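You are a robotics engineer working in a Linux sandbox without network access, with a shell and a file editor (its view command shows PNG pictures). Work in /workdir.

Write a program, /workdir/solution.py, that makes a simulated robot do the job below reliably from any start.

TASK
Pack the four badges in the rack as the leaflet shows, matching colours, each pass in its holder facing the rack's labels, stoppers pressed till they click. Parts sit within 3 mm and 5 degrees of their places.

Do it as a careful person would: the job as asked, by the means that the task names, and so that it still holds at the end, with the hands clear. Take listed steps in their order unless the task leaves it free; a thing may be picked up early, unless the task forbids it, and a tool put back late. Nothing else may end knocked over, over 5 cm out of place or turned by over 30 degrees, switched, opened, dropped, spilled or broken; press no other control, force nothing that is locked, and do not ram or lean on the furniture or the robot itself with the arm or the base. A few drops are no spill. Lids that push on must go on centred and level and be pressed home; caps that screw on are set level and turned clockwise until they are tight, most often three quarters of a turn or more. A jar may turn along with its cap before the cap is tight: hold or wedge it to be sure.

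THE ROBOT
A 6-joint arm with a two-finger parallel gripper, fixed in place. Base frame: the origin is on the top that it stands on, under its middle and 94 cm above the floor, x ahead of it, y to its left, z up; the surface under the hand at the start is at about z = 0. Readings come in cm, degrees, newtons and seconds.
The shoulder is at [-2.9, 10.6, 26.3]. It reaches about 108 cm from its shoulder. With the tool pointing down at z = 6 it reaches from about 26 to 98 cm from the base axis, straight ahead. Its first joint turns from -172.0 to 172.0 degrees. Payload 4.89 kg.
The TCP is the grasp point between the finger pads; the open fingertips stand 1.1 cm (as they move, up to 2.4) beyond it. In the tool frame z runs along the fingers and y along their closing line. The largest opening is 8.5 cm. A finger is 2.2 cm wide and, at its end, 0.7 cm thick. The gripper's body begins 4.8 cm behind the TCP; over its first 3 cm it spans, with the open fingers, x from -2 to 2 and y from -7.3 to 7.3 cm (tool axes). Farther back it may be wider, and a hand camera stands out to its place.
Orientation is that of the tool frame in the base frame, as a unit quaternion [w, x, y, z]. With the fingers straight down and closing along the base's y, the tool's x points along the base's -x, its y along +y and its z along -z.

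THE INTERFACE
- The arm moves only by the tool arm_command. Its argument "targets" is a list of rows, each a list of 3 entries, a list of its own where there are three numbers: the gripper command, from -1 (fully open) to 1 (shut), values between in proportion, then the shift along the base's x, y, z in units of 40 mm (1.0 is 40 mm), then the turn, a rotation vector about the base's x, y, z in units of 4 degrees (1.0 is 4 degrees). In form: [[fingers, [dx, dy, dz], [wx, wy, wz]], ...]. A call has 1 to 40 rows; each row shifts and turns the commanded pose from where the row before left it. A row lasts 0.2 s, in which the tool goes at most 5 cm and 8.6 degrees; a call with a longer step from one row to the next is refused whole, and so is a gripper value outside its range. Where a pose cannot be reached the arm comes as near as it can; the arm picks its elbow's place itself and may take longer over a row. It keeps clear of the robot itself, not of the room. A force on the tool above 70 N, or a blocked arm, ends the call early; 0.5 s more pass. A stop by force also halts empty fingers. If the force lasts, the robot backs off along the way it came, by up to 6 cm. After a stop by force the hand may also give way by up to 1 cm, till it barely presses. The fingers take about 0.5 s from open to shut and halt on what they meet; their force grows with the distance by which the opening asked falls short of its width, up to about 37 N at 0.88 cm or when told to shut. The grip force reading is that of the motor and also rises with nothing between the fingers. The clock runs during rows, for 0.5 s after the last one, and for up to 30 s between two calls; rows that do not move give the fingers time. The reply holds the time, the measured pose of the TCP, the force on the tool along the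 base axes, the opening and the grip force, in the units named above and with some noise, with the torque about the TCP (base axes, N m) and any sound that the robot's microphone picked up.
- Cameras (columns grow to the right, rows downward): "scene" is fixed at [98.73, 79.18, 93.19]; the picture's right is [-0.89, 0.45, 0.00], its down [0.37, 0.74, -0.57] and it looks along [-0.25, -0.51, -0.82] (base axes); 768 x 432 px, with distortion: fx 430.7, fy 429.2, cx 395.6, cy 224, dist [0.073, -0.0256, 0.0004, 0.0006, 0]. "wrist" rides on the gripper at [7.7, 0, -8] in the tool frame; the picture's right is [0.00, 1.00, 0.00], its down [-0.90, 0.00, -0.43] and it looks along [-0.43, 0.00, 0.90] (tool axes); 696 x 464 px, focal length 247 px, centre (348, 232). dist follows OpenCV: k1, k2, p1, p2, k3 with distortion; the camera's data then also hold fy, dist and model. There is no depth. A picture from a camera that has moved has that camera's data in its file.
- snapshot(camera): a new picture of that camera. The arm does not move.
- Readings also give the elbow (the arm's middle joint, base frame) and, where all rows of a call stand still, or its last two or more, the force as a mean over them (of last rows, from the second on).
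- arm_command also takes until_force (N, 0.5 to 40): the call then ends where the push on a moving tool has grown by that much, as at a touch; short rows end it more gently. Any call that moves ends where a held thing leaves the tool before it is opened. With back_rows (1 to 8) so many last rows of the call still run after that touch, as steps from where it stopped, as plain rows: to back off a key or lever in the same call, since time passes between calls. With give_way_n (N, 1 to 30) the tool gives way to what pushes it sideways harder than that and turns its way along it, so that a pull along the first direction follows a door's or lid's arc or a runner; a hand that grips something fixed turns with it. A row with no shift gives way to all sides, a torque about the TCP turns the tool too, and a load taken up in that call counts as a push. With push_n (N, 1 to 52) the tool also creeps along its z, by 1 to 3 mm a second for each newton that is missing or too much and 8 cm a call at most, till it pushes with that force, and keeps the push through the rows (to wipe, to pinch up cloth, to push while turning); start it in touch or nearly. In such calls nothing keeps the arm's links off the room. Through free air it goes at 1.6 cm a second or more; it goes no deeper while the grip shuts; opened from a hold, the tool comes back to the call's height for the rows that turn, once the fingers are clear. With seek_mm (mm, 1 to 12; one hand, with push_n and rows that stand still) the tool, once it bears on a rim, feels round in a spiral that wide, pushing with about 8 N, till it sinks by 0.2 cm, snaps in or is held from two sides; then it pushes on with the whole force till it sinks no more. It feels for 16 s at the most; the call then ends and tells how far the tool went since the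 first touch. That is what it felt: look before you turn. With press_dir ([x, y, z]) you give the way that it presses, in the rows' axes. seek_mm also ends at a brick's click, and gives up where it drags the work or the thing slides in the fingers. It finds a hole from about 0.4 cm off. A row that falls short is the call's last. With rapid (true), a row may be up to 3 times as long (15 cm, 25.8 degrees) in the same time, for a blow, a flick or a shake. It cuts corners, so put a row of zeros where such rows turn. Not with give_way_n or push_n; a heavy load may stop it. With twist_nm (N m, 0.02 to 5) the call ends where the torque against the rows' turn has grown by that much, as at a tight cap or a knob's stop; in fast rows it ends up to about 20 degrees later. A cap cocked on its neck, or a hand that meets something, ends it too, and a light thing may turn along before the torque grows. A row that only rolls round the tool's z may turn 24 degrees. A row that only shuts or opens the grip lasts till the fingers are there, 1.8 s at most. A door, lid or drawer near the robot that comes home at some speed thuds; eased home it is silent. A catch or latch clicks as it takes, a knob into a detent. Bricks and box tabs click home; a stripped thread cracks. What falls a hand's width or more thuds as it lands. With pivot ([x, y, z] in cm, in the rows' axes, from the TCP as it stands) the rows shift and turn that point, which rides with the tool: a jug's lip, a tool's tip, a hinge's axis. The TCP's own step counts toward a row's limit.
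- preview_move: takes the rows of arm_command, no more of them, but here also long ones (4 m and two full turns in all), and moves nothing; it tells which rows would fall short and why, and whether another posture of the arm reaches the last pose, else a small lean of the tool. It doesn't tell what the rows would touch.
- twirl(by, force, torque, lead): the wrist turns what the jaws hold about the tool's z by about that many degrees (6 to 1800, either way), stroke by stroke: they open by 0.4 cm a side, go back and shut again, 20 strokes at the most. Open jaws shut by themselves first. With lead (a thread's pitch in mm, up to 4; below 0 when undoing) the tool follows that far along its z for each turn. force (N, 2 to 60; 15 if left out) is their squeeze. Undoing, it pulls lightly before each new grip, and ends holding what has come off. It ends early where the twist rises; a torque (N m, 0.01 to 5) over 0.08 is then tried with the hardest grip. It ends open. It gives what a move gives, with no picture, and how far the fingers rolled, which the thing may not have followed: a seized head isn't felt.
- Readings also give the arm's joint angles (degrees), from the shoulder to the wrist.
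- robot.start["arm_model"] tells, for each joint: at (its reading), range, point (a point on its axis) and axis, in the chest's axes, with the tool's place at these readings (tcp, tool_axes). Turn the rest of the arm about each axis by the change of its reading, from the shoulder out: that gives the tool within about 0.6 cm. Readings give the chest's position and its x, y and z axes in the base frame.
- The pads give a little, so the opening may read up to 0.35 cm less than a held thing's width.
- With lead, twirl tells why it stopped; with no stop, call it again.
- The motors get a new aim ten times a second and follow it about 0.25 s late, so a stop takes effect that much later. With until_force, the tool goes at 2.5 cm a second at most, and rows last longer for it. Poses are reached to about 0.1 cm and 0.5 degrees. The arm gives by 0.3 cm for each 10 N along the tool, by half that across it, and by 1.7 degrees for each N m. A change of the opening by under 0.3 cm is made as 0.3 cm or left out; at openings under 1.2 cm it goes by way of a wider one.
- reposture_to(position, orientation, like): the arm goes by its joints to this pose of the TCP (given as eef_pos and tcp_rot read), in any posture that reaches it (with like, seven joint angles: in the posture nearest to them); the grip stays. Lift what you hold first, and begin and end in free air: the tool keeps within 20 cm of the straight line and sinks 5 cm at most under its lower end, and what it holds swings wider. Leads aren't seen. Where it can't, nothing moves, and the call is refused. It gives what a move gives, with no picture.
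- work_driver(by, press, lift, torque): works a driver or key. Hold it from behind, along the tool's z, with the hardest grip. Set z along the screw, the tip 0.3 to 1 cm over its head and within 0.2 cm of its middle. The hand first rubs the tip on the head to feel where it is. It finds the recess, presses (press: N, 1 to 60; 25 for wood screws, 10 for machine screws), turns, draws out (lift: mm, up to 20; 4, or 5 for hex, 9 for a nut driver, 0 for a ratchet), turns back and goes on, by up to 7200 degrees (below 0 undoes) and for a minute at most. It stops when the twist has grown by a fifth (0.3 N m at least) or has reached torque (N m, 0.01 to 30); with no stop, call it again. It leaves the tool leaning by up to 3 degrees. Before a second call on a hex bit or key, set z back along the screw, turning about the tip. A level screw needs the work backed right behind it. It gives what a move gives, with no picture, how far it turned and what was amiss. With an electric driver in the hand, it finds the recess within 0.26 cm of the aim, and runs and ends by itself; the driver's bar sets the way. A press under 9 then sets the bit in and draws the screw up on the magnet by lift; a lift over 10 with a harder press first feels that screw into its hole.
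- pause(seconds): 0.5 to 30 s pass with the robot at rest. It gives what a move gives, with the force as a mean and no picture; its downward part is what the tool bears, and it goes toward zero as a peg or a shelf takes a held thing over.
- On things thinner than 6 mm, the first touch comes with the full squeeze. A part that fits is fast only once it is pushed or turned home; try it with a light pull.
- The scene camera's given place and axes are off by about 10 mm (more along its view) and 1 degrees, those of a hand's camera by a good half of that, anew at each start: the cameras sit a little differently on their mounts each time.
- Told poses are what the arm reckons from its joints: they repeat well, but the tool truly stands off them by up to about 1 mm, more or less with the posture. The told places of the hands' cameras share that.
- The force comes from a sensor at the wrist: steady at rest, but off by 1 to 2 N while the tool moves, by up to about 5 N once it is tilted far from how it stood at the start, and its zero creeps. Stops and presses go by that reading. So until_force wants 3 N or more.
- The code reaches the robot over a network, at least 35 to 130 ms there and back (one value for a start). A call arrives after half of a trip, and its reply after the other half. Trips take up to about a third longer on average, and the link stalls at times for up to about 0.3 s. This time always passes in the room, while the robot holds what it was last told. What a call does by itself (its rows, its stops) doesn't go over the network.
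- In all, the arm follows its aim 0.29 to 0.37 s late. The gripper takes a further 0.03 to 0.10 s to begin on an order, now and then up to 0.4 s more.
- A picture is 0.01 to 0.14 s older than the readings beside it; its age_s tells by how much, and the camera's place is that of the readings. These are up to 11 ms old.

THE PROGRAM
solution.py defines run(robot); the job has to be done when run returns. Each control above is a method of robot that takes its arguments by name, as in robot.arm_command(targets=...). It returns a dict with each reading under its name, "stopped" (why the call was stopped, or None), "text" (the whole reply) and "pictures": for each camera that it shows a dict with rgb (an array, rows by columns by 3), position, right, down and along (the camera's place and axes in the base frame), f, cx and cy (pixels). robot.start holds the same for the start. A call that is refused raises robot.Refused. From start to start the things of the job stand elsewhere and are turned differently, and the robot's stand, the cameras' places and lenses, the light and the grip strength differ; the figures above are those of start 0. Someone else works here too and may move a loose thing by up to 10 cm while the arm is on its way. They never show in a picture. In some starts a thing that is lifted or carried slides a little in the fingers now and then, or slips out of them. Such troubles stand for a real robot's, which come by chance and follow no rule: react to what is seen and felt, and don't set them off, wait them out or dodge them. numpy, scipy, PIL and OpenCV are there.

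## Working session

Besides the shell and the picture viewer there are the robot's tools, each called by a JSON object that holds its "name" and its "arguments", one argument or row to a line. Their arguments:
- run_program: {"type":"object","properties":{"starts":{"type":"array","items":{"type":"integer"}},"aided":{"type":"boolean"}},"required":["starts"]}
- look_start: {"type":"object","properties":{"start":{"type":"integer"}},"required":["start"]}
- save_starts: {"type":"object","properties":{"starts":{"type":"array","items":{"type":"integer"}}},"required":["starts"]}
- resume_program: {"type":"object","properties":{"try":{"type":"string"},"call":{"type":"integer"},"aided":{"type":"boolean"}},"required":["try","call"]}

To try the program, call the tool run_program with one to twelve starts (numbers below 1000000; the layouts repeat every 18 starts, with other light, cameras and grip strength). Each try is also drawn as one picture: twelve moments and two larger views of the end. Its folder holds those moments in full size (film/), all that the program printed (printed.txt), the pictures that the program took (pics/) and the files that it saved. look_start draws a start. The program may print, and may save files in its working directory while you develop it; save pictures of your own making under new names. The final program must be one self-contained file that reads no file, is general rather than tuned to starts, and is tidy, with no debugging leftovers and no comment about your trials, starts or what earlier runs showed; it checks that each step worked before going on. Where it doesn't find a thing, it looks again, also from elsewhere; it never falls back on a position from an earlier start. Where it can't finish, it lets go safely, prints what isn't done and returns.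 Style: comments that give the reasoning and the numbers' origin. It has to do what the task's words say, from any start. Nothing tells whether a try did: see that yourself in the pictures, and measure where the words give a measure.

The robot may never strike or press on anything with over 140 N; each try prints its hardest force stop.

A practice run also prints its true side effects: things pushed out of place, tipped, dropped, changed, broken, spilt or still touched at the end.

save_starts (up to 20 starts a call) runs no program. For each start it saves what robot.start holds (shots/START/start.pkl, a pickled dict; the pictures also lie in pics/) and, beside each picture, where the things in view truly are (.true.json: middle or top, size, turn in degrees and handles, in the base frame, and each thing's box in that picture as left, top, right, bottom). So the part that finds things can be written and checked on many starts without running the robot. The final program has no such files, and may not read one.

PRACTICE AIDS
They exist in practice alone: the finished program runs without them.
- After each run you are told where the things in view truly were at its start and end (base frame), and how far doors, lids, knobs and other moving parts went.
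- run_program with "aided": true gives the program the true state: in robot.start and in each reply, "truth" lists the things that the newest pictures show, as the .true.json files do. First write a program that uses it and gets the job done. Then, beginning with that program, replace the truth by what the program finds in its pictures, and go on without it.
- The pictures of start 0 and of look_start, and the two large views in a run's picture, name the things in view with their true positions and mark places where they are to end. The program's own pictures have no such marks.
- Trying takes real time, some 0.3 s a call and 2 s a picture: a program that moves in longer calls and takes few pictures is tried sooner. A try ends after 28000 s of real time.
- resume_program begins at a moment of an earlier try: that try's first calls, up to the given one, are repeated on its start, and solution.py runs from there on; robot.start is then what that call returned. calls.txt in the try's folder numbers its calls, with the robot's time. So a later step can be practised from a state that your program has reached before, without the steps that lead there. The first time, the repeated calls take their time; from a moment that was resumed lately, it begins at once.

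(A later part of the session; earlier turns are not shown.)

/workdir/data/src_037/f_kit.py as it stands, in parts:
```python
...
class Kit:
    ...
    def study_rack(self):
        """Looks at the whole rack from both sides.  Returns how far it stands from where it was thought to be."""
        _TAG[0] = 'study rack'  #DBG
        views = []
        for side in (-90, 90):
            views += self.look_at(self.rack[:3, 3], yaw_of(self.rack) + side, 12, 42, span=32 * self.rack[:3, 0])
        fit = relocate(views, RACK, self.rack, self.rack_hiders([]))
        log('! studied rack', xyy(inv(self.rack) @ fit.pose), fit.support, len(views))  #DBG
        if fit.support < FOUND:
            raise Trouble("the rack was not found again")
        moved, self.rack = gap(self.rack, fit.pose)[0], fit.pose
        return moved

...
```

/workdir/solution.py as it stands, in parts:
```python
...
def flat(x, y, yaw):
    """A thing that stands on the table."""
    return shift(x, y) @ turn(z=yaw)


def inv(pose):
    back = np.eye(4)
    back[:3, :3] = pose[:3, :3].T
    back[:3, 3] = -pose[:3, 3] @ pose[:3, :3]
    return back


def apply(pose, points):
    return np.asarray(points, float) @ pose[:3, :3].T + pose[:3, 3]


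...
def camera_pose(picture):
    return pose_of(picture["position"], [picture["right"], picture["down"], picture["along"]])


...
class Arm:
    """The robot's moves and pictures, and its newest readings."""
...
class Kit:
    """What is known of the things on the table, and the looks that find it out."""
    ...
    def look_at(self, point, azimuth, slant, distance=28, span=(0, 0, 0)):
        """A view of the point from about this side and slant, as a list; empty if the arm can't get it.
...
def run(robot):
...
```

View /tmp/s240.png

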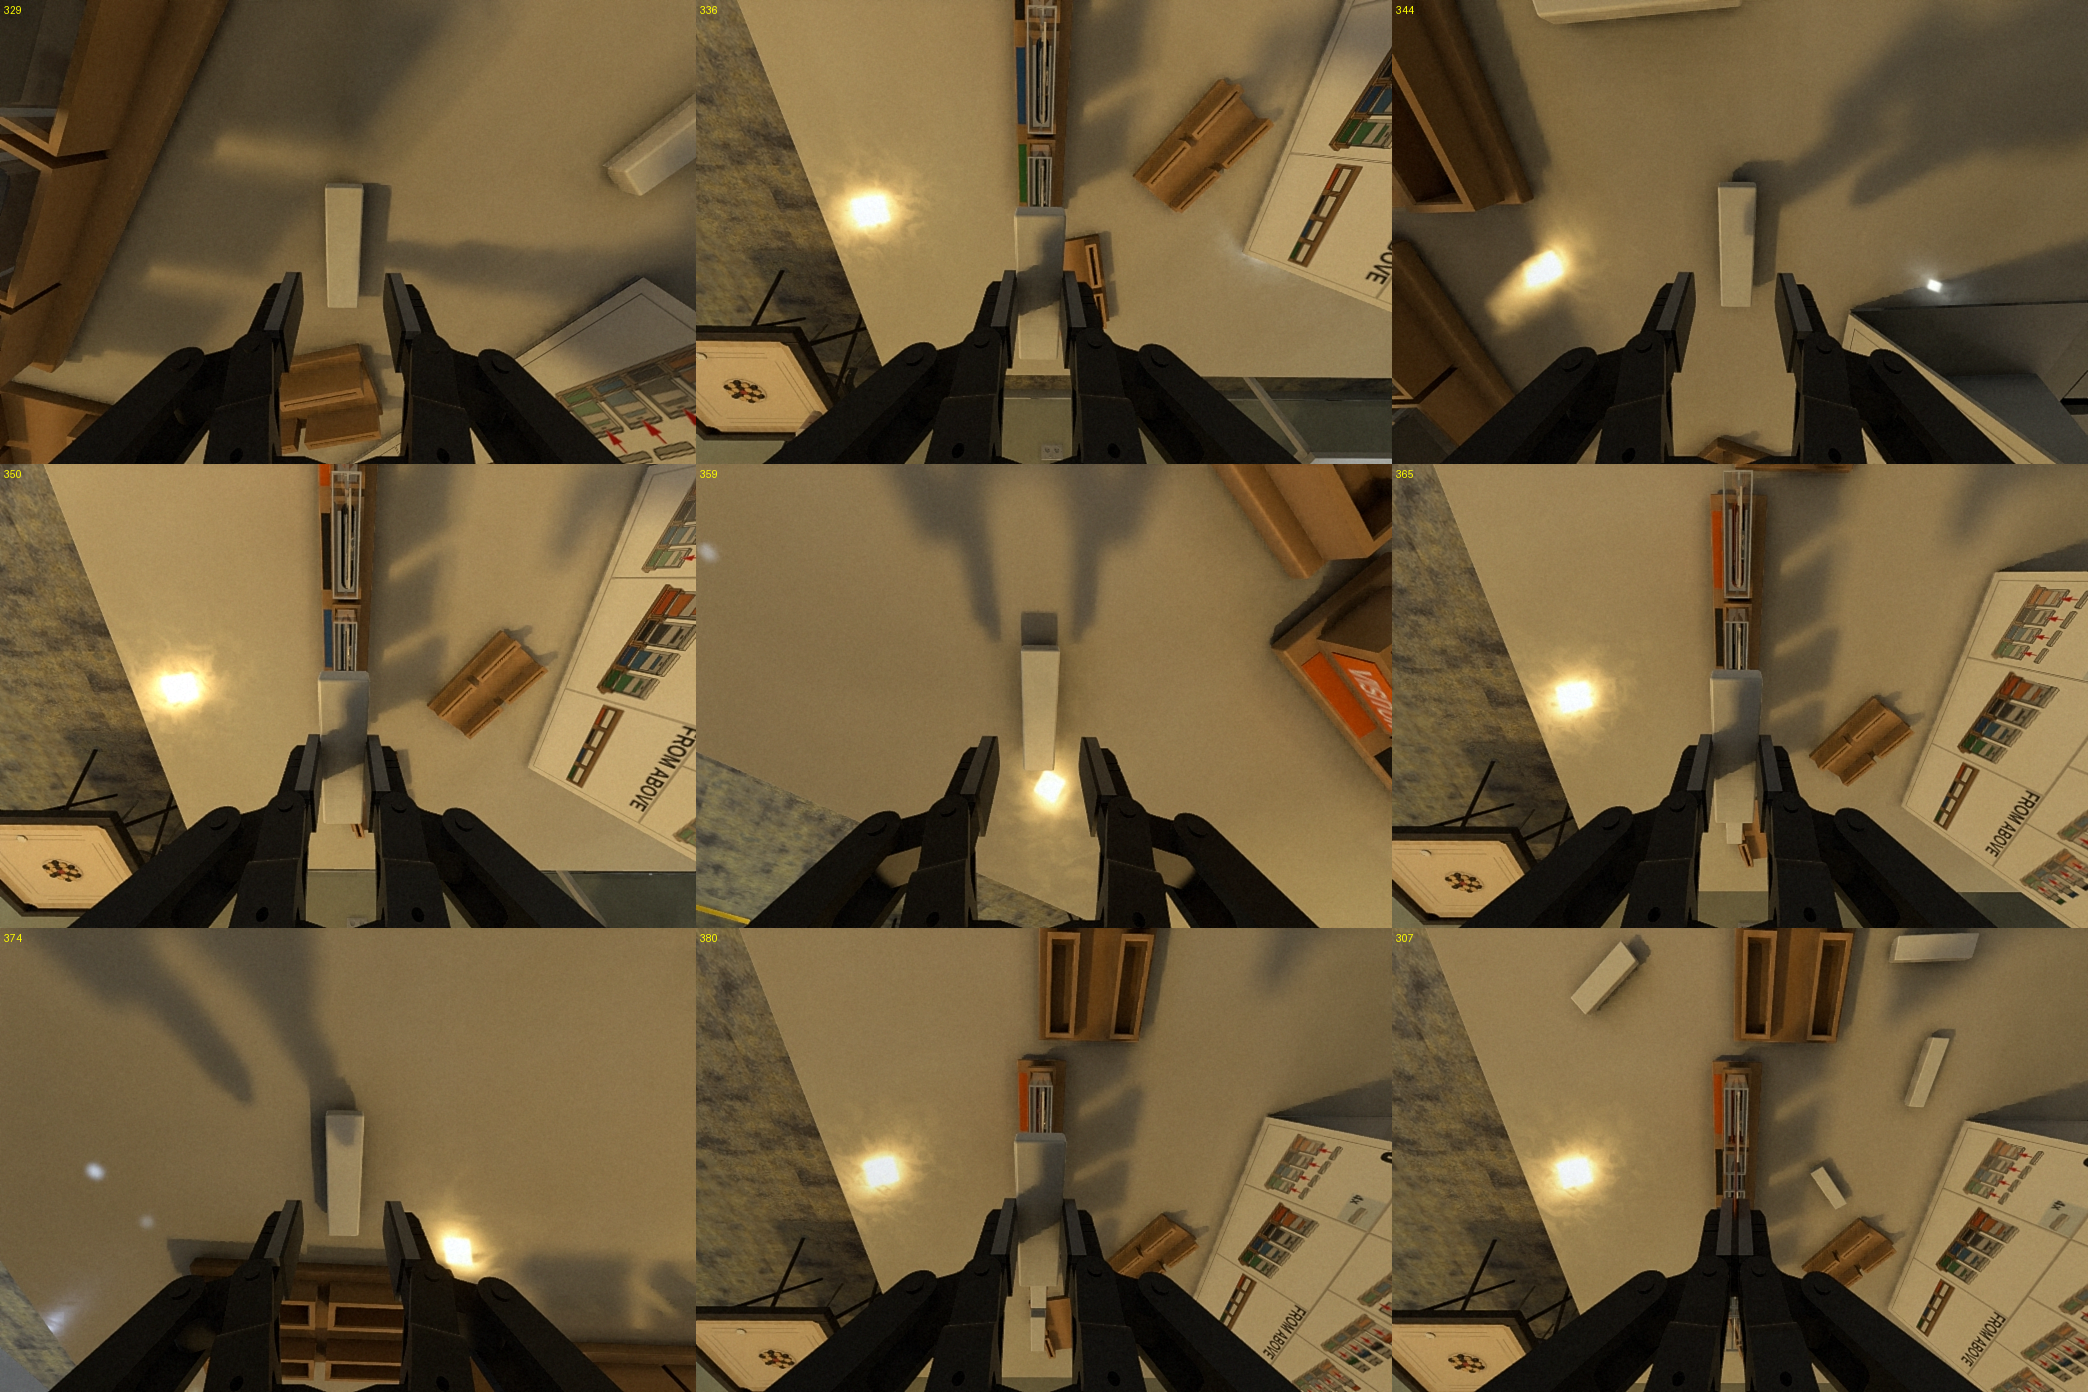

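```bash
cd /workdir; for s in 240 241 243 244; do tail -2 runs/070_start$s/calls.txt | cut -c1-200; done; wc -l solution.py; grep -n "^class \|^def \|    def " solution.py | head -150; ls shots | head -3; cat shots/$(ls shots | head -1)/pics/000_scene.true.json | head -60
```

```text
339 834.7 s arm_command
340 836.4 s arm_command
379 927.3 s arm_command
380 929.1 s arm_command
382 939.5 s arm_command
383 941.2 s arm_command
371 939.1 s arm_command
372 940.9 s arm_command
2497 solution.py
21:class Trouble(Exception):
25:class Lost(Trouble):
29:class Stuck(Exception):
35:def shift(x=0.0, y=0.0, z=0.0):
41:def turn(x=0.0, y=0.0, z=0.0):
48:def flat(x, y, yaw):
53:def inv(pose):
60:def apply(pose, points):
64:def yaw_of(pose):
68:def step_between(a, b):
73:def gap(a, b):
78:def between(a, b, t):
85:def raised(pose, z):
89:def unit(vectors):
93:def above(tool, distance):
99:def pose_of(position, columns):
111:def outline(x, y, half_x, half_y, z):
117:def face_outline(half_x, y, z0, z1):
123:def block(x, y, half_x, half_y, z0, z1):
127:def filled(blocks, spacing):
133:def walls(x, y, outer, inner, top):
140:class Shape:
143:    def __init__(self, edges, blocks=(), spacing=0.5):
158:def rack_shape(labelled):
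168:def leaflet_shape():
176:def patch(half_x, y, z0, z1):
187:class Kind:
190:    def __init__(self, name, size, hold):
196:class Slotted(Kind):
199:    def __init__(self, name, size, hold, opaque, slot, outer, inner, top):
249:def rolled(angle):
254:def lowest(kind, pose):
258:def laid(place, angle):
264:def finger_tip(opening):
269:def hand_blocks(opening):
281:def corners_of(low, high):
285:class Mount:
288:    def __init__(self, start):
298:def camera_pose(picture):
302:class View:
305:    def __init__(self, picture, opening, mount):
317:    def camera(self):
320:    def pixels(self, in_camera):
323:    def project(self, points):
327:    def free(self):
339:    def in_sight(self, points, hiders):
348:    def shows(self, points, hiders=()):
357:    def colours(self, points):
361:    def white(self):
367:    def edges(self):
373:    def wood(self):
379:    def by_wood(self):
383:def sample(image, uv, how=cv2.INTER_LINEAR):
388:def doubled_slopes(image, faint):
395:def blocked(points, eye, blocks):
406:def nearest_edges(view, uv, tangent, reach):
426:def match_edges(view, shape, pose, reach, hiders=()):
439:def misfit(match, pose):
450:def settle(matches, pose, doubt, spread, moved):
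478:class Fit:
485:    def __init__(self, views, shape, pose, doubt=ON_TABLE, reaches=(3, 2, 2), hiders=()):
497:    def evidence(self, wooden=True):
509:def edge_field(views, origin, cell, size, z, wooden, hiders):
533:def search(views, shape, centre, radius, yaws, count, cell=0.4, wooden=False, hiders=(), showing=()):
568:def locate(views, shape, pose, radius, spin, hiders, wooden=True):
574:    def best(guesses, *fits):
588:def relocate(views, shape, pose, hiders):
593:def confirm(views, shape, pose, hiders):
601:def wood_map(views, origin, cell, size):
616:def rough_rack(views):
636:def fit_leaflet(views, pose):
641:def fit_mount(views, rack, hiders=()):
646:    def attempt(seat, pose):
661:def calibrate(views, rack, leeway):
683:def squarely(views, pose, points, normal, hiders):
694:def tint(views, pose, points, normal, hiders):
700:def pattern(views, pose, lines, hiders):
715:def reach_of(pose):
719:def azimuth_of(pose):
723:def in_range(joints, spare=0):
727:def cross(a, b):
731:def forward(joints):
751:def inverse(tool):
771:def hand_balls(opening):
782:class Room:
785:    def __init__(self, things, brink=None):
794:    def distance(self, points):
799:    def clearance(self, joints, opening, load=()):
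813:    def swings(self, bases, spare=0.3):
821:    def admits(self, tools, opening, spare=0.3):
829:def grasps(hold, most, step=5):
841:def pokes(point, lean):
851:def pushes():
857:def sweeps(pose, room):
880:def way_over_table(start, goal, fixed, loose):
885:    def taken(room):
888:    def covered(area, margin):
894:    def cheapest():
930:def grasps_by_ends():
940:def grasps_fallen(kind):
955:def on_edges(views, points, tangents):
966:def slid_sleeve(view, pose):
989:def straight_edges(view, things):
1007:def distinct(rows, scores, room, spare, count):
1017:def loose_edges(views, things, centre, radius):
1039:def guess_fallen(views, kind, things, centre, radius):
1060:def upended(kind):
1064:def resting_stopper(views, pose, hiders):
1074:def fit_fallen(views, kind, guesses, room, hiders, likeness):
1080:    def judged(guess):
1096:def perch(tool, height):
1106:def climb(tool, height):
1112:def glide(start, goal):
1119:class Arm:
1122:    def __init__(self, robot):
1130:    def pose(self):
1135:    def joints(self):
1139:    def opening(self):
1142:    def follow(self, poses, rest=1, **options):
1173:    def straight(self, target, step=2.0, **options):
1183:    def rise(self, height, step=2.0, **options):
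1186:    def route(self, target, room, bow=(0, 0, 0)):
1211:    def travel(self, target, room):
1219:    def grip(self, opening):
1223:    def look(self):
1239:def hue(tints):
1245:def name_colours(hues, names):
1253:def part_tints(views, kind, pose, hiders):
1258:def facing(views, kind, pose, hiders):
1265:def likeness(views, kind, colour, pose, hiders):
1282:class Stray:
1285:    def __init__(self, kind, colour):
1292:class Stand:
1295:    def __init__(self, kind, pose):
1301:    def part(self, slot):
1305:class Kit:
1308:    def __init__(self, arm):
1316:    def things(self, *without, sight=False):
1339:    def room(self, *without):
1342:    def hiders(self, *without):
1345:    def stand_hiders(self, stand):
1351:    def rack_hiders(self, held):
1355:    def badge(self, k):
1358:    def corners(self):
1363:    def on_table(self, points):
1368:    def free_places(self, near, half_x, half_y, *without):
1379:    def handy_places(self, stray, half_x, half_y):
1384:    def look_at(self, point, azimuth, slant, distance=28, span=(0, 0, 0)):
1407:    def look_over(self, pose):
1411:    def sweep(self, radius, height, azimuths):
0
1
10
{"time_s": 0.0, "things": [{"name": "clear badge sleeve", "centre": [78.4, -9.5, 6.8], "size": [8.4, 2.1, 11.6], "yaw": 91.0, "tilt": 0, "foot_top_z": [1.0, 12.6], "box": [307, 117, 331, 164]}, {"name": "orange lanyard bundle", "centre": [62.5, 59.4, 6.2], "size": [7.4, 1.3, 10.4], "yaw": 97.0, "tilt": 0, "foot_top_z": [1.0, 11.4], "box": [494, 304, 528, 348]}, {"name": "visitor pass", "centre": [71.5, 48.5, 5.3], "size": [5.4, 0.1, 8.6], "yaw": 87.0, "tilt": 2, "foot_top_z": [1.0, 9.6], "box": [438, 284, 453, 319]}, {"name": "clear badge sleeve", "centre": [78.1, 1.1, 6.8], "size": [8.4, 2.1, 11.6], "yaw": 91.0, "tilt": 0, "foot_top_z": [1.0, 12.6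], "box": [322, 141, 347, 189]}, {"name": "black lanyard bundle", "centre": [70.9, 60.4, 6.2], "size": [7.4, 1.3, 10.4], "yaw": 97.0, "tilt": 0, "foot_top_z": [1.0, 11.4], "box": [465, 325, 495, 370]}, {"name": "staff pass", "centre": [65.5, 48.8, 5.3], "size": [5.4, 0.1, 8.6], "yaw": 87.0, "tilt": 2, "foot_top_z": [1.0, 9.6], "box": [462, 275, 479, 308]}, {"name": "clear badge sleeve", "centre": [70.8, -9.7, 6.8], "size": [8.4, 2.1, 11.6], "yaw": 91.0, "tilt": 0, "foot_top_z": [1.0, 12.6], "box": [332, 108, 355, 155]}, {"name": "blue lanyard bundle", "centre": [61.4, 69.0, 6.2], "size": [7.4, 1.3, 10.4], "yaw": 97.0, "tilt": 0, "foot_top_z": [1.0, 11.4], "box": [525, 342, 566, 388]}, {"name": "contractor pass", "centre": [71.1, 40.9, 5.3], "size": [5.4, 0.1, 8.6], "yaw": 87.0, "tilt": 2, "foot_top_z": [1.0, 9.6], "box": [423, 257, 437, 290]}, {"name": "clear badge sleeve", "centre": [70.5, 0.9, 6.8], "size": [8.4, 2.1, 11.6], "yaw": 91.0, "tilt": 0, "foot_top_z": [1.0, 12.6], "box": [348, 131, 371, 178]}, {"name": "green lanyard bundle", "centre": [69.8, 69.9, 6.2], "size": [7.4, 1.3, 10.4], "yaw": 97.0, "tilt": 0, "foot_top_z": [1.0, 11.4], "box": [495, 367, 531, 412]}, {"name": "press pass", "centre": [65.3, 41.2, 5.3], "size": [5.4, 0.1, 8.6], "yaw": 87.0, "tilt": 2, "foot_top_z": [1.0, 9.6], "box": [446, 248, 459, 280]}, {"name": "sleeve stopper", "centre": [58.9, 48.8, 0.9], "size": [8.4, 2.1, 1.7], "yaw": -118.0, "tilt": 0, "foot_top_z": [0.0, 1.7], "box": [484, 272, 498, 307]}, {"name": "sleeve stopper", "centre": [52.9, 3.4, 0.9], "size": [8.4, 2.1, 1.7], "yaw": 103.0, "tilt": 0, "foot_top_z": [0.0, 1.7], "box": [408, 145, 432, 167]}, {"name": "sleeve stopper", "centre": [60.2, 23.7, 0.9], "size": [8.4, 2.1, 1.7], "yaw": -83.0, "tilt": 0, "foot_top_z": [0.0, 1.7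], "box": [420, 202, 446, 228]}, {"name": "sleeve stopper", "centre": [70.1, 18.6, 0.9], "size": [8.4, 2.1, 1.7], "yaw": 31.0, "tilt": 0, "foot_top_z": [0.0, 1.7], "box": [378, 201, 402, 229]}]}
```

```bash
cd /workdir; sed -n 1,110p solution.py; sed -n 1094,1238p solution.py; sed -n 1305,1345p solution.py; sed -n 1384,1412p solution.py; tail -40 solution.py
```

```text
"""Packs four badges: sleeves, lanyard bundles, passes and stoppers, in the leaflet's order.

Lengths are in cm and angles in degrees; a pose is a 4 x 4 matrix in the base frame, and the
table top is z = 0.  Each thing's own frame has x along its width, y towards its front and its
origin in the middle of its foot.
"""
import collections
import contextlib
import functools
import itertools

import cv2
import numpy as np
from scipy import fft, sparse
from scipy.sparse.csgraph import dijkstra
from scipy.spatial.transform import Rotation

UP = np.array([0.0, 0.0, 1.0])


class Trouble(Exception):
    """A step did not work; the text says what was seen or felt."""


class Lost(Trouble):
    """A part has left the fingers, or is not where they went for it."""


class Stuck(Exception):
    """The job can't be finished; the text says why."""


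# ---------------------------------------------------------------------------------- poses

def shift(x=0.0, y=0.0, z=0.0):
    pose = np.eye(4)
    pose[:3, 3] = x, y, z
    return pose


def turn(x=0.0, y=0.0, z=0.0):
    """The pose that turns by this rotation vector."""
    pose = np.eye(4)
    pose[:3, :3] = cv2.Rodrigues(np.radians([x, y, z]).astype(float))[0]
    return pose


def flat(x, y, yaw):
    """A thing that stands on the table."""
    return shift(x, y) @ turn(z=yaw)


def inv(pose):
    back = np.eye(4)
    back[:3, :3] = pose[:3, :3].T
    back[:3, 3] = -pose[:3, 3] @ pose[:3, :3]
    return back


def apply(pose, points):
    return np.asarray(points, float) @ pose[:3, :3].T + pose[:3, 3]


def yaw_of(pose):
    return np.degrees(np.arctan2(pose[1, 0], pose[0, 0]))


def step_between(a, b):
    """The shift and the rotation vector, in base axes, that take pose a to pose b."""
    return b[:3, 3] - a[:3, 3], Rotation.from_matrix(b[:3, :3] @ a[:3, :3].T).as_rotvec(degrees=True)


def gap(a, b):
    """How far two poses are apart: (cm, degrees)."""
    return tuple(np.linalg.norm(part) for part in step_between(a, b))


def between(a, b, t):
    move, spin = step_between(a, b)
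    pose = turn(*spin * t) @ a
    pose[:3, 3] = a[:3, 3] + move * t
    return pose


def raised(pose, z):
    return shift(z=z) @ pose


def unit(vectors):
    return vectors / (np.linalg.norm(vectors, axis=-1, keepdims=True) + 1e-12)


def above(tool, distance):
    """The tool drawn back, as steeply up as the plane of its pads allows; if that is about level, straight back."""
    way = -tool[:3, 2] if abs(tool[2, 1]) > 0.97 else unit(UP - tool[2, 1] * tool[:3, 1])
    return shift(*distance * way) @ tool


def pose_of(position, columns):
    pose = shift(*position)
    u, _, v = np.linalg.svd(np.array(columns, float).T)
    pose[:3, :3] = u @ v
    return pose


# Fingers straight down, closing along y; the camera is then on the -x side and looks towards +x.
DOWN = np.diag([-1.0, 1.0, -1.0, 1.0])

# --------------------------------------------------------------------------------- shapes

# --------------------------------------------------------------------------------- moving

def perch(tool, height):
    """The joints for this tool pose raised to a height, and drawn in if that is out of reach."""
    inward = np.r_[SHOULDER[:2] - tool[:2, 3], 0]
    for share in (0, 0.03, 0.06, 0.1, 0.15, 0.2, 0.3, -0.2, -0.5):
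        joints = inverse(shift(*inward * share) @ raised(tool, max(height - tool[2, 3], 0)))
        if joints is not None:
            return joints
    return None


def climb(tool, height):
    """Joint angles straight up from a tool pose to a height, so close that a glide bows out by under 0.1 cm."""
    low = min(tool[2, 3], height)
    return [perch(tool, z) for z in np.linspace(height, low, 1 + int((height - low) / 7.9), endpoint=False)[::-1]]


def glide(start, goal):
    """Joint angles from start to goal, so close together that each step fits in one row."""
    probes = [forward(q)[0] for q in np.linspace(start, goal, 7)]
    rows = 6 * max(max(np.divide(gap(a, b), (4.0, 7.5))) for a, b in zip(probes, probes[1:]))
    return list(np.linspace(start, goal, 2 + int(rows))[1:])


class Arm:
    """The robot's moves and pictures, and its newest readings."""

    def __init__(self, robot):
        self.robot, self.reply, self.mount = robot, robot.start, Mount(robot.start)
        self.fingers, self.aim = -1.0, self.pose    # as commanded; each row counts from the aim
        self.held = 0.0                 # the width of what it holds
        self.load = ()                  # points all through that, in the tool frame
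        self.blocked = False            # whether one of its links has met something

    @property
    def pose(self):
        w, x, y, z = self.reply["tcp_rot"]
        return pose_of(self.reply["eef_pos"], Rotation.from_quat([x, y, z, w]).as_matrix().T)

    @property
    def joints(self):
        return np.delete(self.reply["joint angles"], 2)     # the third reading is a dummy

    @property
    def opening(self):
        return self.reply["width"]

    def follow(self, poses, rest=1, **options):
        """One row to each pose and some at rest.  Returns whether nothing stopped the arm."""
        rows = []
        for pose in poses:
            # The robot rounds each row to 0.01 cm; unless the aim does too, the errors add up.
            move, spin = (part.round(2) for part in step_between(self.aim, pose))
            rows.append([self.fingers, (move / 4).tolist(), (spin / 4).tolist()])
            self.aim = shift(*self.aim[:3, 3] + move) @ turn(*spin) @ shift(*-self.aim[:3, 3]) @ self.aim
        rows += [[self.fingers, [0, 0, 0], [0, 0, 0]]] * rest
        for first in range(0, len(rows), 40):
            try:
                self.reply = self.robot.arm_command(targets=rows[first:first + 40], **options)
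            except self.robot.Refused as refusal:
                self.aim = self.pose
                raise Trouble(f"a move was refused: {refusal}") from refusal
            if self.reply["stopped"] or "push_n" in options:    # then the robot has set the aim itself
                self.aim = self.pose
                self.blocked |= "blocked" in (self.reply["stopped"] or "")
            if self.held and (self.opening < self.held / 2 or "left the tool" in (self.reply["stopped"] or "")):
                self.held, self.load = 0.0, ()
                raise Lost("a part slipped out of the fingers")
            if self.reply["stopped"]:
                return False
        # Leaning, the arm gives by up to 0.07 cm for each newton that it pushes with.
        if gap(self.aim, self.pose)[0] > 1.5 + 0.07 * np.linalg.norm(self.reply["wrist_force"]):
            self.aim = self.pose
            raise Trouble("the arm fell short of its aim")
        # A third of what is left over is a steady offset between the aim and the arm; the rest is scatter.
        self.aim = between(self.aim, self.pose, 0.33)
        return True

    def straight(self, target, step=2.0, **options):
        start = self.aim
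        rows = 1 + int(max(np.divide(gap(start, target), (step, 3 * step))))
        if self.follow([between(start, target, (k + 1) / rows) for k in range(rows)], **options):
            return True
        if "on the row's line" in self.reply["stopped"]:    # a touch leaves the aim abreast of the tool
            way = step_between(start, target)[0]
            self.aim = between(start, target, step_between(start, self.pose)[0] @ way / (way @ way))
        return False

    def rise(self, height, step=2.0, **options):
        return self.straight(raised(self.aim, height), step, **options)

    def route(self, target, room, bow=(0, 0, 0)):
        """Joint angles to the target: the direct way if it is clear, else over the top of things.

        Halfway, the first three joints stand off that way by bow, while the hand keeps its lean.
        """
        opening, load = np.ceil(self.opening * 2) / 2, self.load
        start, goal = self.joints, inverse(target)
        if goal is None:
            return None
        # The lagging arm cuts corners, so the way keeps 2 cm clear unless its ends have less, or else 0.8 cm less.
        wanted = min(2.0, *(room.clearance(q, opening, load) - 0.2 for q in (start, goal)))
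        spares = wanted, np.clip(wanted - 0.8, 0.4, wanted)
        for spare, height in itertools.product(spares, (0, 22, 30, 38, 46, 56, 10)):
            up, down = (climb(tool, height) if height else [] for tool in (self.pose, target))
            stops = [start, *up, *down[::-1], goal]
            if any(bow) and all(q is not None for q in stops):
                middle = np.mean(stops[len(up):len(up) + 2], 0) + (*bow, bow[1] + bow[2], 0, 0)
                stops.insert(len(up) + 1, middle if in_range(middle) else None)
            if all(q is not None for q in stops):
                way = [q for a, b in zip(stops, stops[1:]) for q in glide(a, b)]
                halves = [(a + b) / 2 for a, b in zip([start, *way], way)]
                if all(room.clearance(q, opening, load) > spare for q in way + halves):
                    return way
        return None

    def travel(self, target, room):
        ways = (self.route(target, room, bow) for bow in itertools.product((0, 15, -15), repeat=3))
        way = next(filter(None, ways), None)
        if way is None:
            raise Trouble("no clear way for the arm")
        if not self.follow([forward(q)[0] for q in way[:-1]] + [target], rest=2):
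            raise Trouble(f"stopped on the way: {self.reply['stopped']}")

    def grip(self, opening):
        self.fingers, self.held, self.load = float(np.clip(1 - opening / 4.25, -1, 1)), 0.0, ()
        self.follow([], rest=2)

    def look(self):
        return View(self.robot.snapshot(camera="wrist")["pictures"]["wrist"], self.opening, self.mount)

# ------------------------------------------------------------------------- finding the kit

# log(red / green), log(blue / green) and log lightness against the table, as the wrist camera shows them.
COLOURS = {"orange": (0.55, -0.8, -0.95), "black": (0.12, -0.15, -1.35),
           "blue": (-0.25, 0.35, -0.95), "green": (-0.25, -0.4, -1.0)}
# For each coloured kind: the patch that shows its colour, lines that cross a mark on one face only,
# and the spread along them that parts the marked face from the plain one (below 0: the back is marked).
# A pass's front goes from white to its band (over 0.2 against under 0.07); a holder's back has a clip
# (over 0.11 against under 0.06).
MARKS = {PASS: (patch(2.0, 0.1, 7.0, 7.9), patch(1.8, 0.1, 4.7, 7.7).swapaxes(0, 1), 0.14),
         BUNDLE: (patch(2.8, 0.6, 3.2, 4.8), patch(1.4, 0.2, 6.6, 8.6), -0.08)}


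class Kit:
    """What is known of the things on the table, and the looks that find it out."""

    def __init__(self, arm):
        self.arm, self.rack, self.leaflet = arm, None, None
        self.brinks, self.brink = [], None      # stretches of the table's edge, and the one that a pass is slid to
        self.stands, self.stoppers, self.strays = {}, [], []
        self.explored = False
        self.labels = []                # each pocket's colour
        self.packed = [0] * 4           # how many of the four steps are done at each pocket

    def things(self, *without, sight=False):
        """All known things but the named ones, as (pose, blocks) that bar the arm or else the sight."""
        # The arm keeps off the rack and the stands as wholes, unless a fallen part may lie between their walls.
        things, fine = {}, sight or self.strays
        if self.rack is not None:
            things["rack"] = self.rack, RACK.blocks if fine else [RACK.blocks[0], block(0, 0, 20.5, 1.75, 0, 4)]
            things.update({k: (self.rack, [self.badge(k)]) for k in range(4) if self.packed[k]})
        if self.leaflet is not None:
            things["board"] = self.leaflet @ LEAFLET_LEAN, [block(0, -0.25, 21.8, 0.25, 0, 29.9)]
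            things["prop"] = self.leaflet, [block(0, -10, 15, 10, 0, 1), block(0, -13, 11, 6, 0, 9)]
        for kind, stand in self.stands.items():
            things[kind] = stand.pose, kind.stand.blocks if fine else [block(0, 0, *kind.base, 0, kind.top)]
            half_x, half_y, height = kind.size
            leaning = [block(0, 0, half_x, half_y + 0.4, 0, height)]
            for slot in stand.parts:
                things[kind, slot] = stand.part(slot), kind.opaque if sight else leaning
        for k, pose in enumerate(self.stoppers):
            things[STOPPER, k] = pose, [STOPPER.body]
        for stray in self.strays:
            if stray.pose is not None:
                things[stray] = stray.pose, stray.kind.opaque if sight else [stray.kind.body]
        return [thing for name, thing in things.items() if name not in without]

    def room(self, *without):
        return Room(self.things(*without), self.brink)

    def hiders(self, *without):
        return self.things(*without, sight=True)

    def stand_hiders(self, stand):
    def look_at(self, point, azimuth, slant, distance=28, span=(0, 0, 0)):
        """A view of the point from about this side and slant, as a list; empty if the arm can't get it.

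        It also takes in the places that lie span to either side of the point.
        """
        arm, room = self.arm, self.room()
        outward = np.degrees(np.arctan2(point[1], point[0] - SHOULDER[0]))
        leans = sorted(itertools.product((0, -20, 20, -40, -60), (0, -25, 25)), key=np.linalg.norm)
        for aside, extra in itertools.product((0, -20, 20, -40, 40), (0, 8)):
            eye = point + apply(turn(z=azimuth + aside) @ turn(y=slant), UP * (distance + extra))
            for ahead, across in leans:
                tools = [turn(z=outward) @ turn(across, ahead) @ turn(z=yaw) @ DOWN for yaw in range(0, 360, 20)]
                for tool in sorted(tools, key=lambda tool: gap(tool, arm.pose)[1]):
                    tool[:3, 3] = eye - apply(tool, arm.mount.true[:3, 3])
                    x, y, z = apply(inv(tool @ arm.mount.true), point + np.outer((0, -1, 1), span)).T
                    # The point has to show above the fingers, with room round it.
                    if (abs(x[0]) < 0.7 * z[0] and -0.5 * z[0] < y[0] < -0.22 * z[0] and tool[2, 3] > 15
                            and (abs(x) < 1.3 * z).all() and (abs(y + 0.35 * z) < 0.4 * z).all()
                            and room.admits([tool], 8.5, 2) and arm.route(tool, room)):
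                        arm.travel(tool, room)
                        return [arm.look()]
        return []

    def look_over(self, pose):
        """A view from nearly straight above, leaning to the robot's side."""
        return self.look_at(pose[:3, 3], np.degrees(np.arctan2(-pose[1, 3], -pose[0, 3])), 10, 34)

    def sweep(self, radius, height, azimuths):
        """Views along an arc high over the table, with the pictures' long side pointing outward."""
                self.advance()
            except Trouble as trouble:
                if self.arm.held:
                    raise
                effort[sum(self.kit.packed)] += 2
                print("Setback:", trouble)
            if max(effort.values()) > 18:
                raise Stuck("too many tries at one part")

    def withdraw(self):
        """Sets down what the hand still holds where it came from, and takes the hand clear."""
        arm = self.arm
        with contextlib.suppress(Trouble):
            self.put_back()
        with contextlib.suppress(Trouble):
            high = perch(arm.pose, 30)
            if high is not None:
                arm.travel(forward(high)[0], self.kit.room())

    def report(self):
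        for k, done in enumerate(self.kit.packed):
            if done < 4:
                print(f"Not done: badge {k + 1} of 4 lacks its", ", ".join(kind.name for kind in STEPS[done:]))
        for kind, stand in self.kit.stands.items():
            if stand.home is not None:
                print(f"Not done: the stand of the {kind.name}s has not been put back.")
        if min(self.kit.packed) == 4:
            print("All four badges are packed.")


def run(robot):
    packer = Packer(robot)
    try:
        packer.pack()
    except (Trouble, Stuck) as trouble:
        print("Stopped:", trouble)
    except Exception as error:          # whatever went wrong, the hand still has to let go safely
        print("Stopped by an unforeseen error:", repr(error))
    packer.withdraw()
    packer.report()
```

```bash
cd /workdir; cp solution.py data/final_070_copy.py; python - <<'E'
src=open('data/final_070.py').read()
i=src.index('def run(robot):')
src=src[:i]+'''def run(robot):
    arm = Arm(robot)
    kit = Kit(arm)
    seen = {}
    def note(reply):
        truth = reply.get("truth") or []
        if isinstance(truth, dict):
            truth = truth.get("things", [])
        for t in truth:
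            seen[t["name"], round(t["centre"][0]), round(t["centre"][1])] = t
    note(robot.start)
    note(robot.snapshot(camera="scene"))
    note(robot.snapshot(camera="wrist"))
    rack = next(t for t in seen.values() if "rack" in t["name"])
    kit.rack = flat(*rack["centre"][:2], rack["yaw"])
    kit.packed = [4] * 4
    kit.stoppers = []
    for side in (90, -90):
        for slant in (45, 35):
            try:
                views = kit.look_at(np.r_[rack["centre"][:2], 8.0], rack["yaw"] + side, slant, 32)
            except Trouble as trouble:
                print(trouble)
                views = []
            if views:
                note(robot.snapshot(camera="wrist"))
                break
        if sum("pass" in t["name"] and "stand" not in t["name"] for t in seen.values()) >= 4:
            break
    for t in sorted(seen.values(), key=lambda t: t["name"].split()[-1]):
        local = apply(inv(kit.rack), t["centre"])
        print(t["name"], local.round(2), "yaw", round((t["yaw"] - rack["yaw"] + 180) % 360 - 180), "tilt", t["tilt"])
'''
open('data/inspect.py','w').write(src)
E
cp data/inspect.py solution.py; python -c "import solution"
```

```text
(no output)
```

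{"name": "resume_program", "arguments": {
  "try": "070_start240",
  "call": 340,
  "aided": true
}}

```text
start 240: the program crashed; ended at 836 s after 0 calls; force stops 0; side effects: none; picture: runs/071_start240/film.png
truly, at the start (base frame, cm): clear badge sleeve middle [73.0, -14.2, 6.8], turned 90.0 degrees; orange lanyard bundle middle [66.4, 54.5, 6.2], turned 103.0 degrees; visitor pass middle [58.6, 38.8, 5.3], turned 54.0 degrees; clear badge sleeve middle [73.0, -3.6, 6.8], turned 90.0 degrees; black lanyard bundle middle [74.6, 56.4, 6.2], turned 103.0 degrees; staff pass middle [53.7, 42.3, 5.3], turned 54.0 degrees; clear badge sleeve middle [65.4, -14.2, 6.8], turned 90.0 degrees; blue lanyard bundle middle [64.3, 63.9, 6.2], turned 103.0 degrees; contractor pass middle [54.2, 32.6, 5.3], turned 54.0 degrees; clear badge sleeve middle [65.4, -3.6, 6.8], turned 90.0 degrees; green lanyard bundle middle [72.5, 65.8, 6.2], turned 103.0 degrees; press pass middle [49.5, 35.9, 5.3], turned 54.0 degrees; sleeve stopper middle [60.3, 22.1, 0.9], turned 128.0 degrees; sleeve stopper middle [54.3, -7.9, 0.9], turned 3.0 degrees; sleeve stopper middle [50.7, 4.8, 0.9], turned -92.0 degrees; sleeve stopper middle [90.0, -4.3, 0.9], turned 38.0 degrees
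truly, at the end (base frame, cm): clear badge sleeve middle [75.1, 9.4, 7.0], turned 90.0 degrees; orange lanyard bundle middle [75.1, 9.4, 6.7], turned 90.0 degrees; clear badge sleeve middle [75.2, 19.8, 7.0], turned 90.0 degrees; black lanyard bundle middle [75.0, 19.8, 6.7], turned 90.0 degrees; clear badge sleeve middle [75.1, 30.2, 7.0], turned 90.0 degrees; blue lanyard bundle middle [75.1, 30.2, 6.7], turned 90.0 degrees; clear badge sleeve middle [75.2, 40.6, 7.0], turned 90.0 degrees; green lanyard bundle middle [75.0, 40.8, 6.7], turned 90.0 degrees; sleeve stopper middle [75.2, 40.6, 13.1], turned 90.0 degrees; sleeve stopper middle [75.1, 9.4, 13.1], turned 90.0 degrees; sleeve stopper middle [75.1, 30.2, 13.1], turned -90.0 degrees; sleeve stopper middle [75.2, 19.8, 13.1], turned 90.0 degrees; badge packing rack middle [75.1, 25.0, 2.0], turned 90.0 degrees; sleeve stand middle [69.2, -8.9, 1.4], turned 90.0 degrees
Traceback (most recent call last):
  File "solution.py", line 2489, in run
    arm = Arm(robot)
  File "solution.py", line 1123, in __init__
    self.robot, self.reply, self.mount = robot, robot.start, Mount(robot.start)
                                                             ~~~~~^^^^^^^^^^^^^
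  File "solution.py", line 289, in __init__
    picture, model = start["pictures"]["wrist"], start["arm_model"]
                     ~~~~~~~~~~~~~~~~~^^^^^^^^^
KeyError: 'wrist'
```

```bash
cd /workdir; sed -n 283,300p data/final_070.py; python - <<'E'
s=open('data/inspect.py').read()
s=s.replace('''def run(robot):
    arm = Arm(robot)
''','''def run(robot):
    print(sorted(robot.start))
    shot = robot.snapshot(camera="wrist")
    robot.start = {**robot.start, **shot}
    arm = Arm(robot)
''')
open('data/inspect.py','w').write(s)
E
cp data/inspect.py solution.py; grep -n "resum\|arm_model" dev/*.py | head
```

```text
class Mount:
    """Where the wrist camera sits on the tool: as the robot tells it, and as measured."""

    def __init__(self, start):
        picture, model = start["pictures"]["wrist"], start["arm_model"]
        tool = pose_of(np.add(model["tcp"], start["chest position"]), model["tool_axes"])
        self.told = inv(tool) @ camera_pose(picture)
        # One reading's turn is rough; the camera's axes on the tool are known to be these.
        self.told[:3, :3] = (turn(y=-25.45) @ turn(z=90))[:3, :3]
        self.true = self.told.copy()
        self.margin = 30                # px kept clear round the gripper until it is calibrated


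def camera_pose(picture):
    return pose_of(picture["position"], [picture["right"], picture["down"], picture["along"]])

dev/mk.py:1:# python dev/mk.py RUN_DIR VIEW [body.py]: builds solution.py so that it resumes at that view; prints the call
dev/u7.py:11:print(start(3)['arm_model'])
```

{"name": "resume_program", "arguments": {
  "try": "070_start240",
  "call": 340,
  "aided": true
}}

```text
start 240: the program ran to its end; ended at 845 s after 9 calls; force stops 0; side effects: none; picture: runs/072_start240/film.png
truly, at the start (base frame, cm): clear badge sleeve middle [73.0, -14.2, 6.8], turned 90.0 degrees; orange lanyard bundle middle [66.4, 54.5, 6.2], turned 103.0 degrees; visitor pass middle [58.6, 38.8, 5.3], turned 54.0 degrees; clear badge sleeve middle [73.0, -3.6, 6.8], turned 90.0 degrees; black lanyard bundle middle [74.6, 56.4, 6.2], turned 103.0 degrees; staff pass middle [53.7, 42.3, 5.3], turned 54.0 degrees; clear badge sleeve middle [65.4, -14.2, 6.8], turned 90.0 degrees; blue lanyard bundle middle [64.3, 63.9, 6.2], turned 103.0 degrees; contractor pass middle [54.2, 32.6, 5.3], turned 54.0 degrees; clear badge sleeve middle [65.4, -3.6, 6.8], turned 90.0 degrees; green lanyard bundle middle [72.5, 65.8, 6.2], turned 103.0 degrees; press pass middle [49.5, 35.9, 5.3], turned 54.0 degrees; sleeve stopper middle [60.3, 22.1, 0.9], turned 128.0 degrees; sleeve stopper middle [54.3, -7.9, 0.9], turned 3.0 degrees; sleeve stopper middle [50.7, 4.8, 0.9], turned -92.0 degrees; sleeve stopper middle [90.0, -4.3, 0.9], turned 38.0 degrees
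truly, at the end (base frame, cm): clear badge sleeve middle [75.1, 9.4, 7.0], turned 90.0 degrees; orange lanyard bundle middle [75.1, 9.4, 6.7], turned 90.0 degrees; clear badge sleeve middle [75.2, 19.8, 7.0], turned 90.0 degrees; black lanyard bundle middle [75.0, 19.8, 6.7], turned 90.0 degrees; clear badge sleeve middle [75.1, 30.2, 7.0], turned 90.0 degrees; blue lanyard bundle middle [75.1, 30.2, 6.7], turned 90.0 degrees; clear badge sleeve middle [75.2, 40.6, 7.0], turned 90.0 degrees; green lanyard bundle middle [75.0, 40.8, 6.7], turned 90.0 degrees; sleeve stopper middle [75.2, 40.6, 13.1], turned 90.0 degrees; sleeve stopper middle [75.1, 9.4, 13.1], turned 90.0 degrees; sleeve stopper middle [75.1, 30.2, 13.1], turned -90.0 degrees; sleeve stopper middle [75.2, 19.8, 13.1], turned 90.0 degrees
['arm_model', 'chest axes', 'chest position', 'clock', 'eef_pos', 'elbow', 'ft_torque', 'grasp_force', 'joint angles', "joints allow a turn about the tool's z of", 'mean force', 'pictures', 'stopped', 'tcp_rot', 'text', 'truth', 'width', 'wrist_force']
orange lanyard bundle [-15.6   0.    6.7] yaw 0 tilt 0
black lanyard bundle [-5.2  0.1  6.7] yaw 0 tilt 0
blue lanyard bundle [5.2 0.  6.7] yaw 0 tilt 0
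green lanyard bundle [15.8  0.1  6.7] yaw 0 tilt 0
badge packing rack [0. 0. 2.] yaw 0 tilt 0
clear badge sleeve [-15.6   0.    7. ] yaw 0 tilt 0
clear badge sleeve [-5.2 -0.1  7. ] yaw 0 tilt 0
clear badge sleeve [5.2 0.  7. ] yaw 0 tilt 0
clear badge sleeve [15.6 -0.1  7. ] yaw 0 tilt 0
sleeve stand [-33.9   5.9   1.4] yaw 0 tilt 0
sleeve stopper [15.6 -0.1 13.1] yaw 0 tilt 0
sleeve stopper [-15.6   0.   13.1] yaw 0 tilt 0
sleeve stopper [ 5.2  0.  13.1] yaw -180 tilt 0
sleeve stopper [-5.2 -0.1 13.1] yaw 0 tilt 0
```

```bash
cd /workdir; ls runs/072_start240/pics; cat runs/072_start240/calls.txt | tail -12
```

```text
389_wrist.json
389_wrist.png
390_scene.json
390_scene.png
391_wrist.json
391_wrist.png
393_wrist.json
393_wrist.png
394_wrist.json
394_wrist.png
396_wrist.json
396_wrist.png
397_wrist.json
397_wrist.png
338 833.4 s arm_command
339 834.7 s arm_command
340 836.4 s arm_command
341 836.5 s snapshot
342 836.5 s snapshot
343 836.6 s snapshot
344 839.4 s arm_command
345 839.4 s snapshot
346 839.5 s snapshot
347 845.2 s arm_command
348 845.2 s snapshot
349 845.3 s snapshot
```

View /workdir/runs/072_start240/film.png

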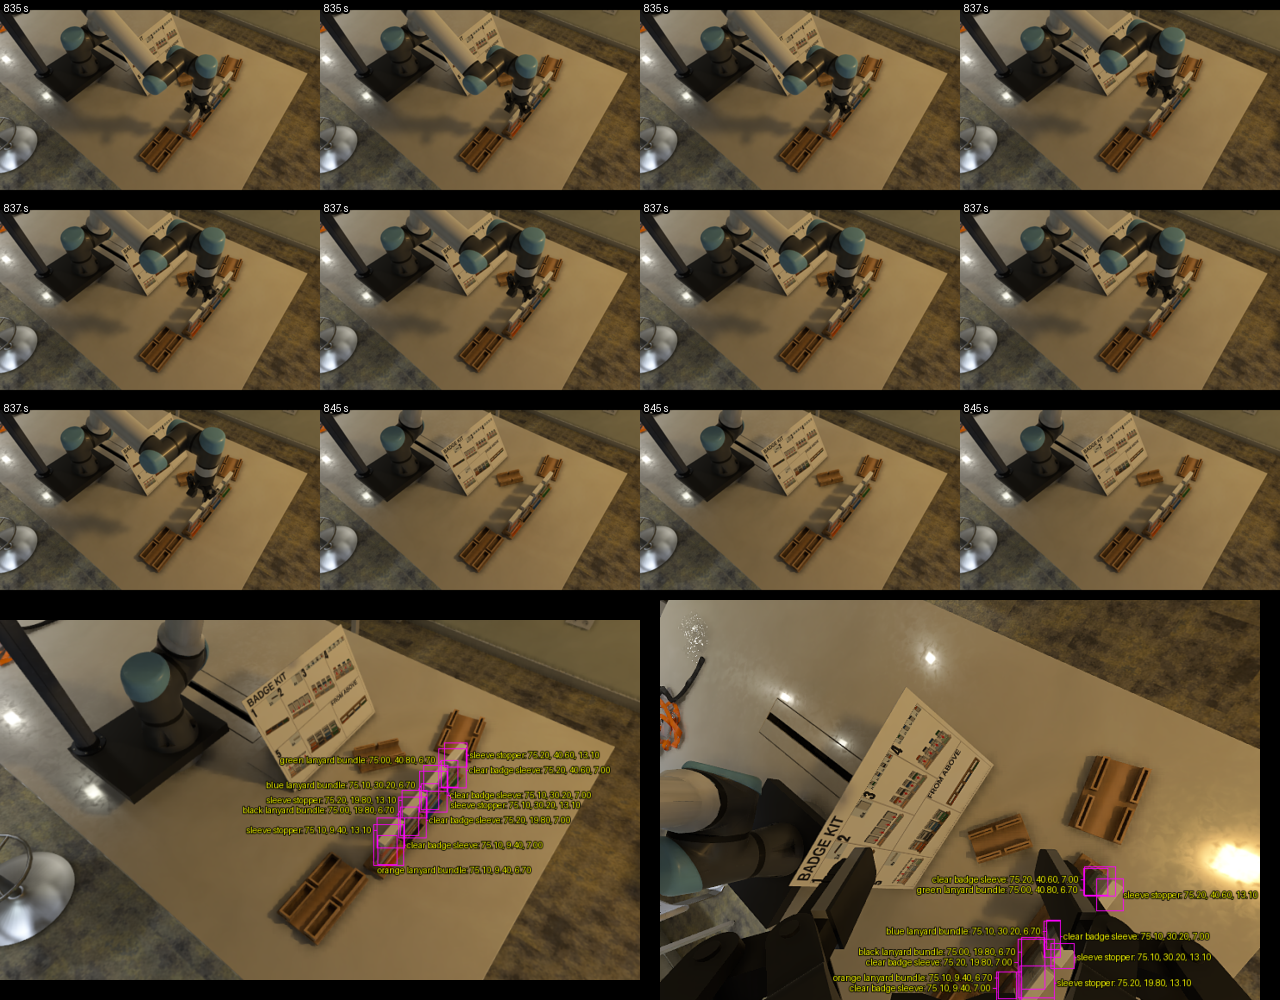

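```bash
cd /workdir; python - <<'E'
s=open('data/inspect.py').read()
s=s.replace('''    print(sorted(robot.start))
''','')
s=s.replace('''    kit = Kit(arm)
    seen = {}
''','''    print("mount from the model", arm.mount.told[:3, 3].round(1))
    arm.mount.true[:3, 3] = arm.mount.told[:3, 3] = (inv(arm.pose) @ camera_pose(shot["pictures"]["wrist"]))[:3, 3]
    kit = Kit(arm)
    seen = {}
''')
s=s.replace('''        local = apply(inv(kit.rack), t["centre"])
''','''        local = apply(inv(kit.rack), t["centre"])
        if "pass" not in t["name"] and not t["tilt"]:
            continue
''')
s=s.replace("for side in (90, -90):","for side in (-90, 90):")
open('data/inspect.py','w').write(s)
E
cp data/inspect.py solution.py
```

```text
(no output)
```

{"name": "resume_program", "arguments": {
  "try": "070_start240",
  "call": 340,
  "aided": true
}}

```text
start 240: the program ran to its end; ended at 844 s after 6 calls; force stops 0; side effects: none; picture: runs/073_start240/film.png
truly, at the start (base frame, cm): clear badge sleeve middle [73.0, -14.2, 6.8], turned 90.0 degrees; orange lanyard bundle middle [66.4, 54.5, 6.2], turned 103.0 degrees; visitor pass middle [58.6, 38.8, 5.3], turned 54.0 degrees; clear badge sleeve middle [73.0, -3.6, 6.8], turned 90.0 degrees; black lanyard bundle middle [74.6, 56.4, 6.2], turned 103.0 degrees; staff pass middle [53.7, 42.3, 5.3], turned 54.0 degrees; clear badge sleeve middle [65.4, -14.2, 6.8], turned 90.0 degrees; blue lanyard bundle middle [64.3, 63.9, 6.2], turned 103.0 degrees; contractor pass middle [54.2, 32.6, 5.3], turned 54.0 degrees; clear badge sleeve middle [65.4, -3.6, 6.8], turned 90.0 degrees; green lanyard bundle middle [72.5, 65.8, 6.2], turned 103.0 degrees; press pass middle [49.5, 35.9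, 5.3], turned 54.0 degrees; sleeve stopper middle [60.3, 22.1, 0.9], turned 128.0 degrees; sleeve stopper middle [54.3, -7.9, 0.9], turned 3.0 degrees; sleeve stopper middle [50.7, 4.8, 0.9], turned -92.0 degrees; sleeve stopper middle [90.0, -4.3, 0.9], turned 38.0 degrees
truly, at the end (base frame, cm): clear badge sleeve middle [75.1, 9.4, 7.0], turned 90.0 degrees; orange lanyard bundle middle [75.1, 9.4, 6.7], turned 90.0 degrees; visitor pass middle [75.1, 9.4, 6.2], turned 90.0 degrees; clear badge sleeve middle [75.2, 19.8, 7.0], turned 90.0 degrees; black lanyard bundle middle [75.0, 19.8, 6.7], turned 90.0 degrees; staff pass middle [75.0, 19.7, 6.2], turned 90.0 degrees; clear badge sleeve middle [75.1, 30.2, 7.0], turned 90.0 degrees; blue lanyard bundle middle [75.1, 30.2, 6.7], turned 90.0 degrees; contractor pass middle [75.1, 30.3, 6.2], turned 90.0 degrees; clear badge sleeve middle [75.2, 40.6, 7.0], turned 90.0 degrees; green lanyard bundle middle [75.0, 40.8, 6.7], turned 90.0 degrees; press pass middle [75.0, 40.8, 6.2], turned 90.0 degrees; sleeve stopper middle [75.2, 40.6, 13.1], turned 90.0 degrees; sleeve stopper middle [75.1, 9.4, 13.1], turned 90.0 degrees; sleeve stopper middle [75.1, 30.2, 13.1], turned -90.0 degrees; sleeve stopper middle [75.2, 19.8, 13.1], turned 90.0 degrees
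mount from the model [-38.2  32.3  -9.8]
visitor pass [-15.6   0.    6.2] yaw 0 tilt 0
staff pass [-5.3  0.1  6.2] yaw 0 tilt 0
contractor pass [5.3 0.  6.2] yaw 0 tilt 0
press pass [15.8  0.1  6.2] yaw 0 tilt 0
```

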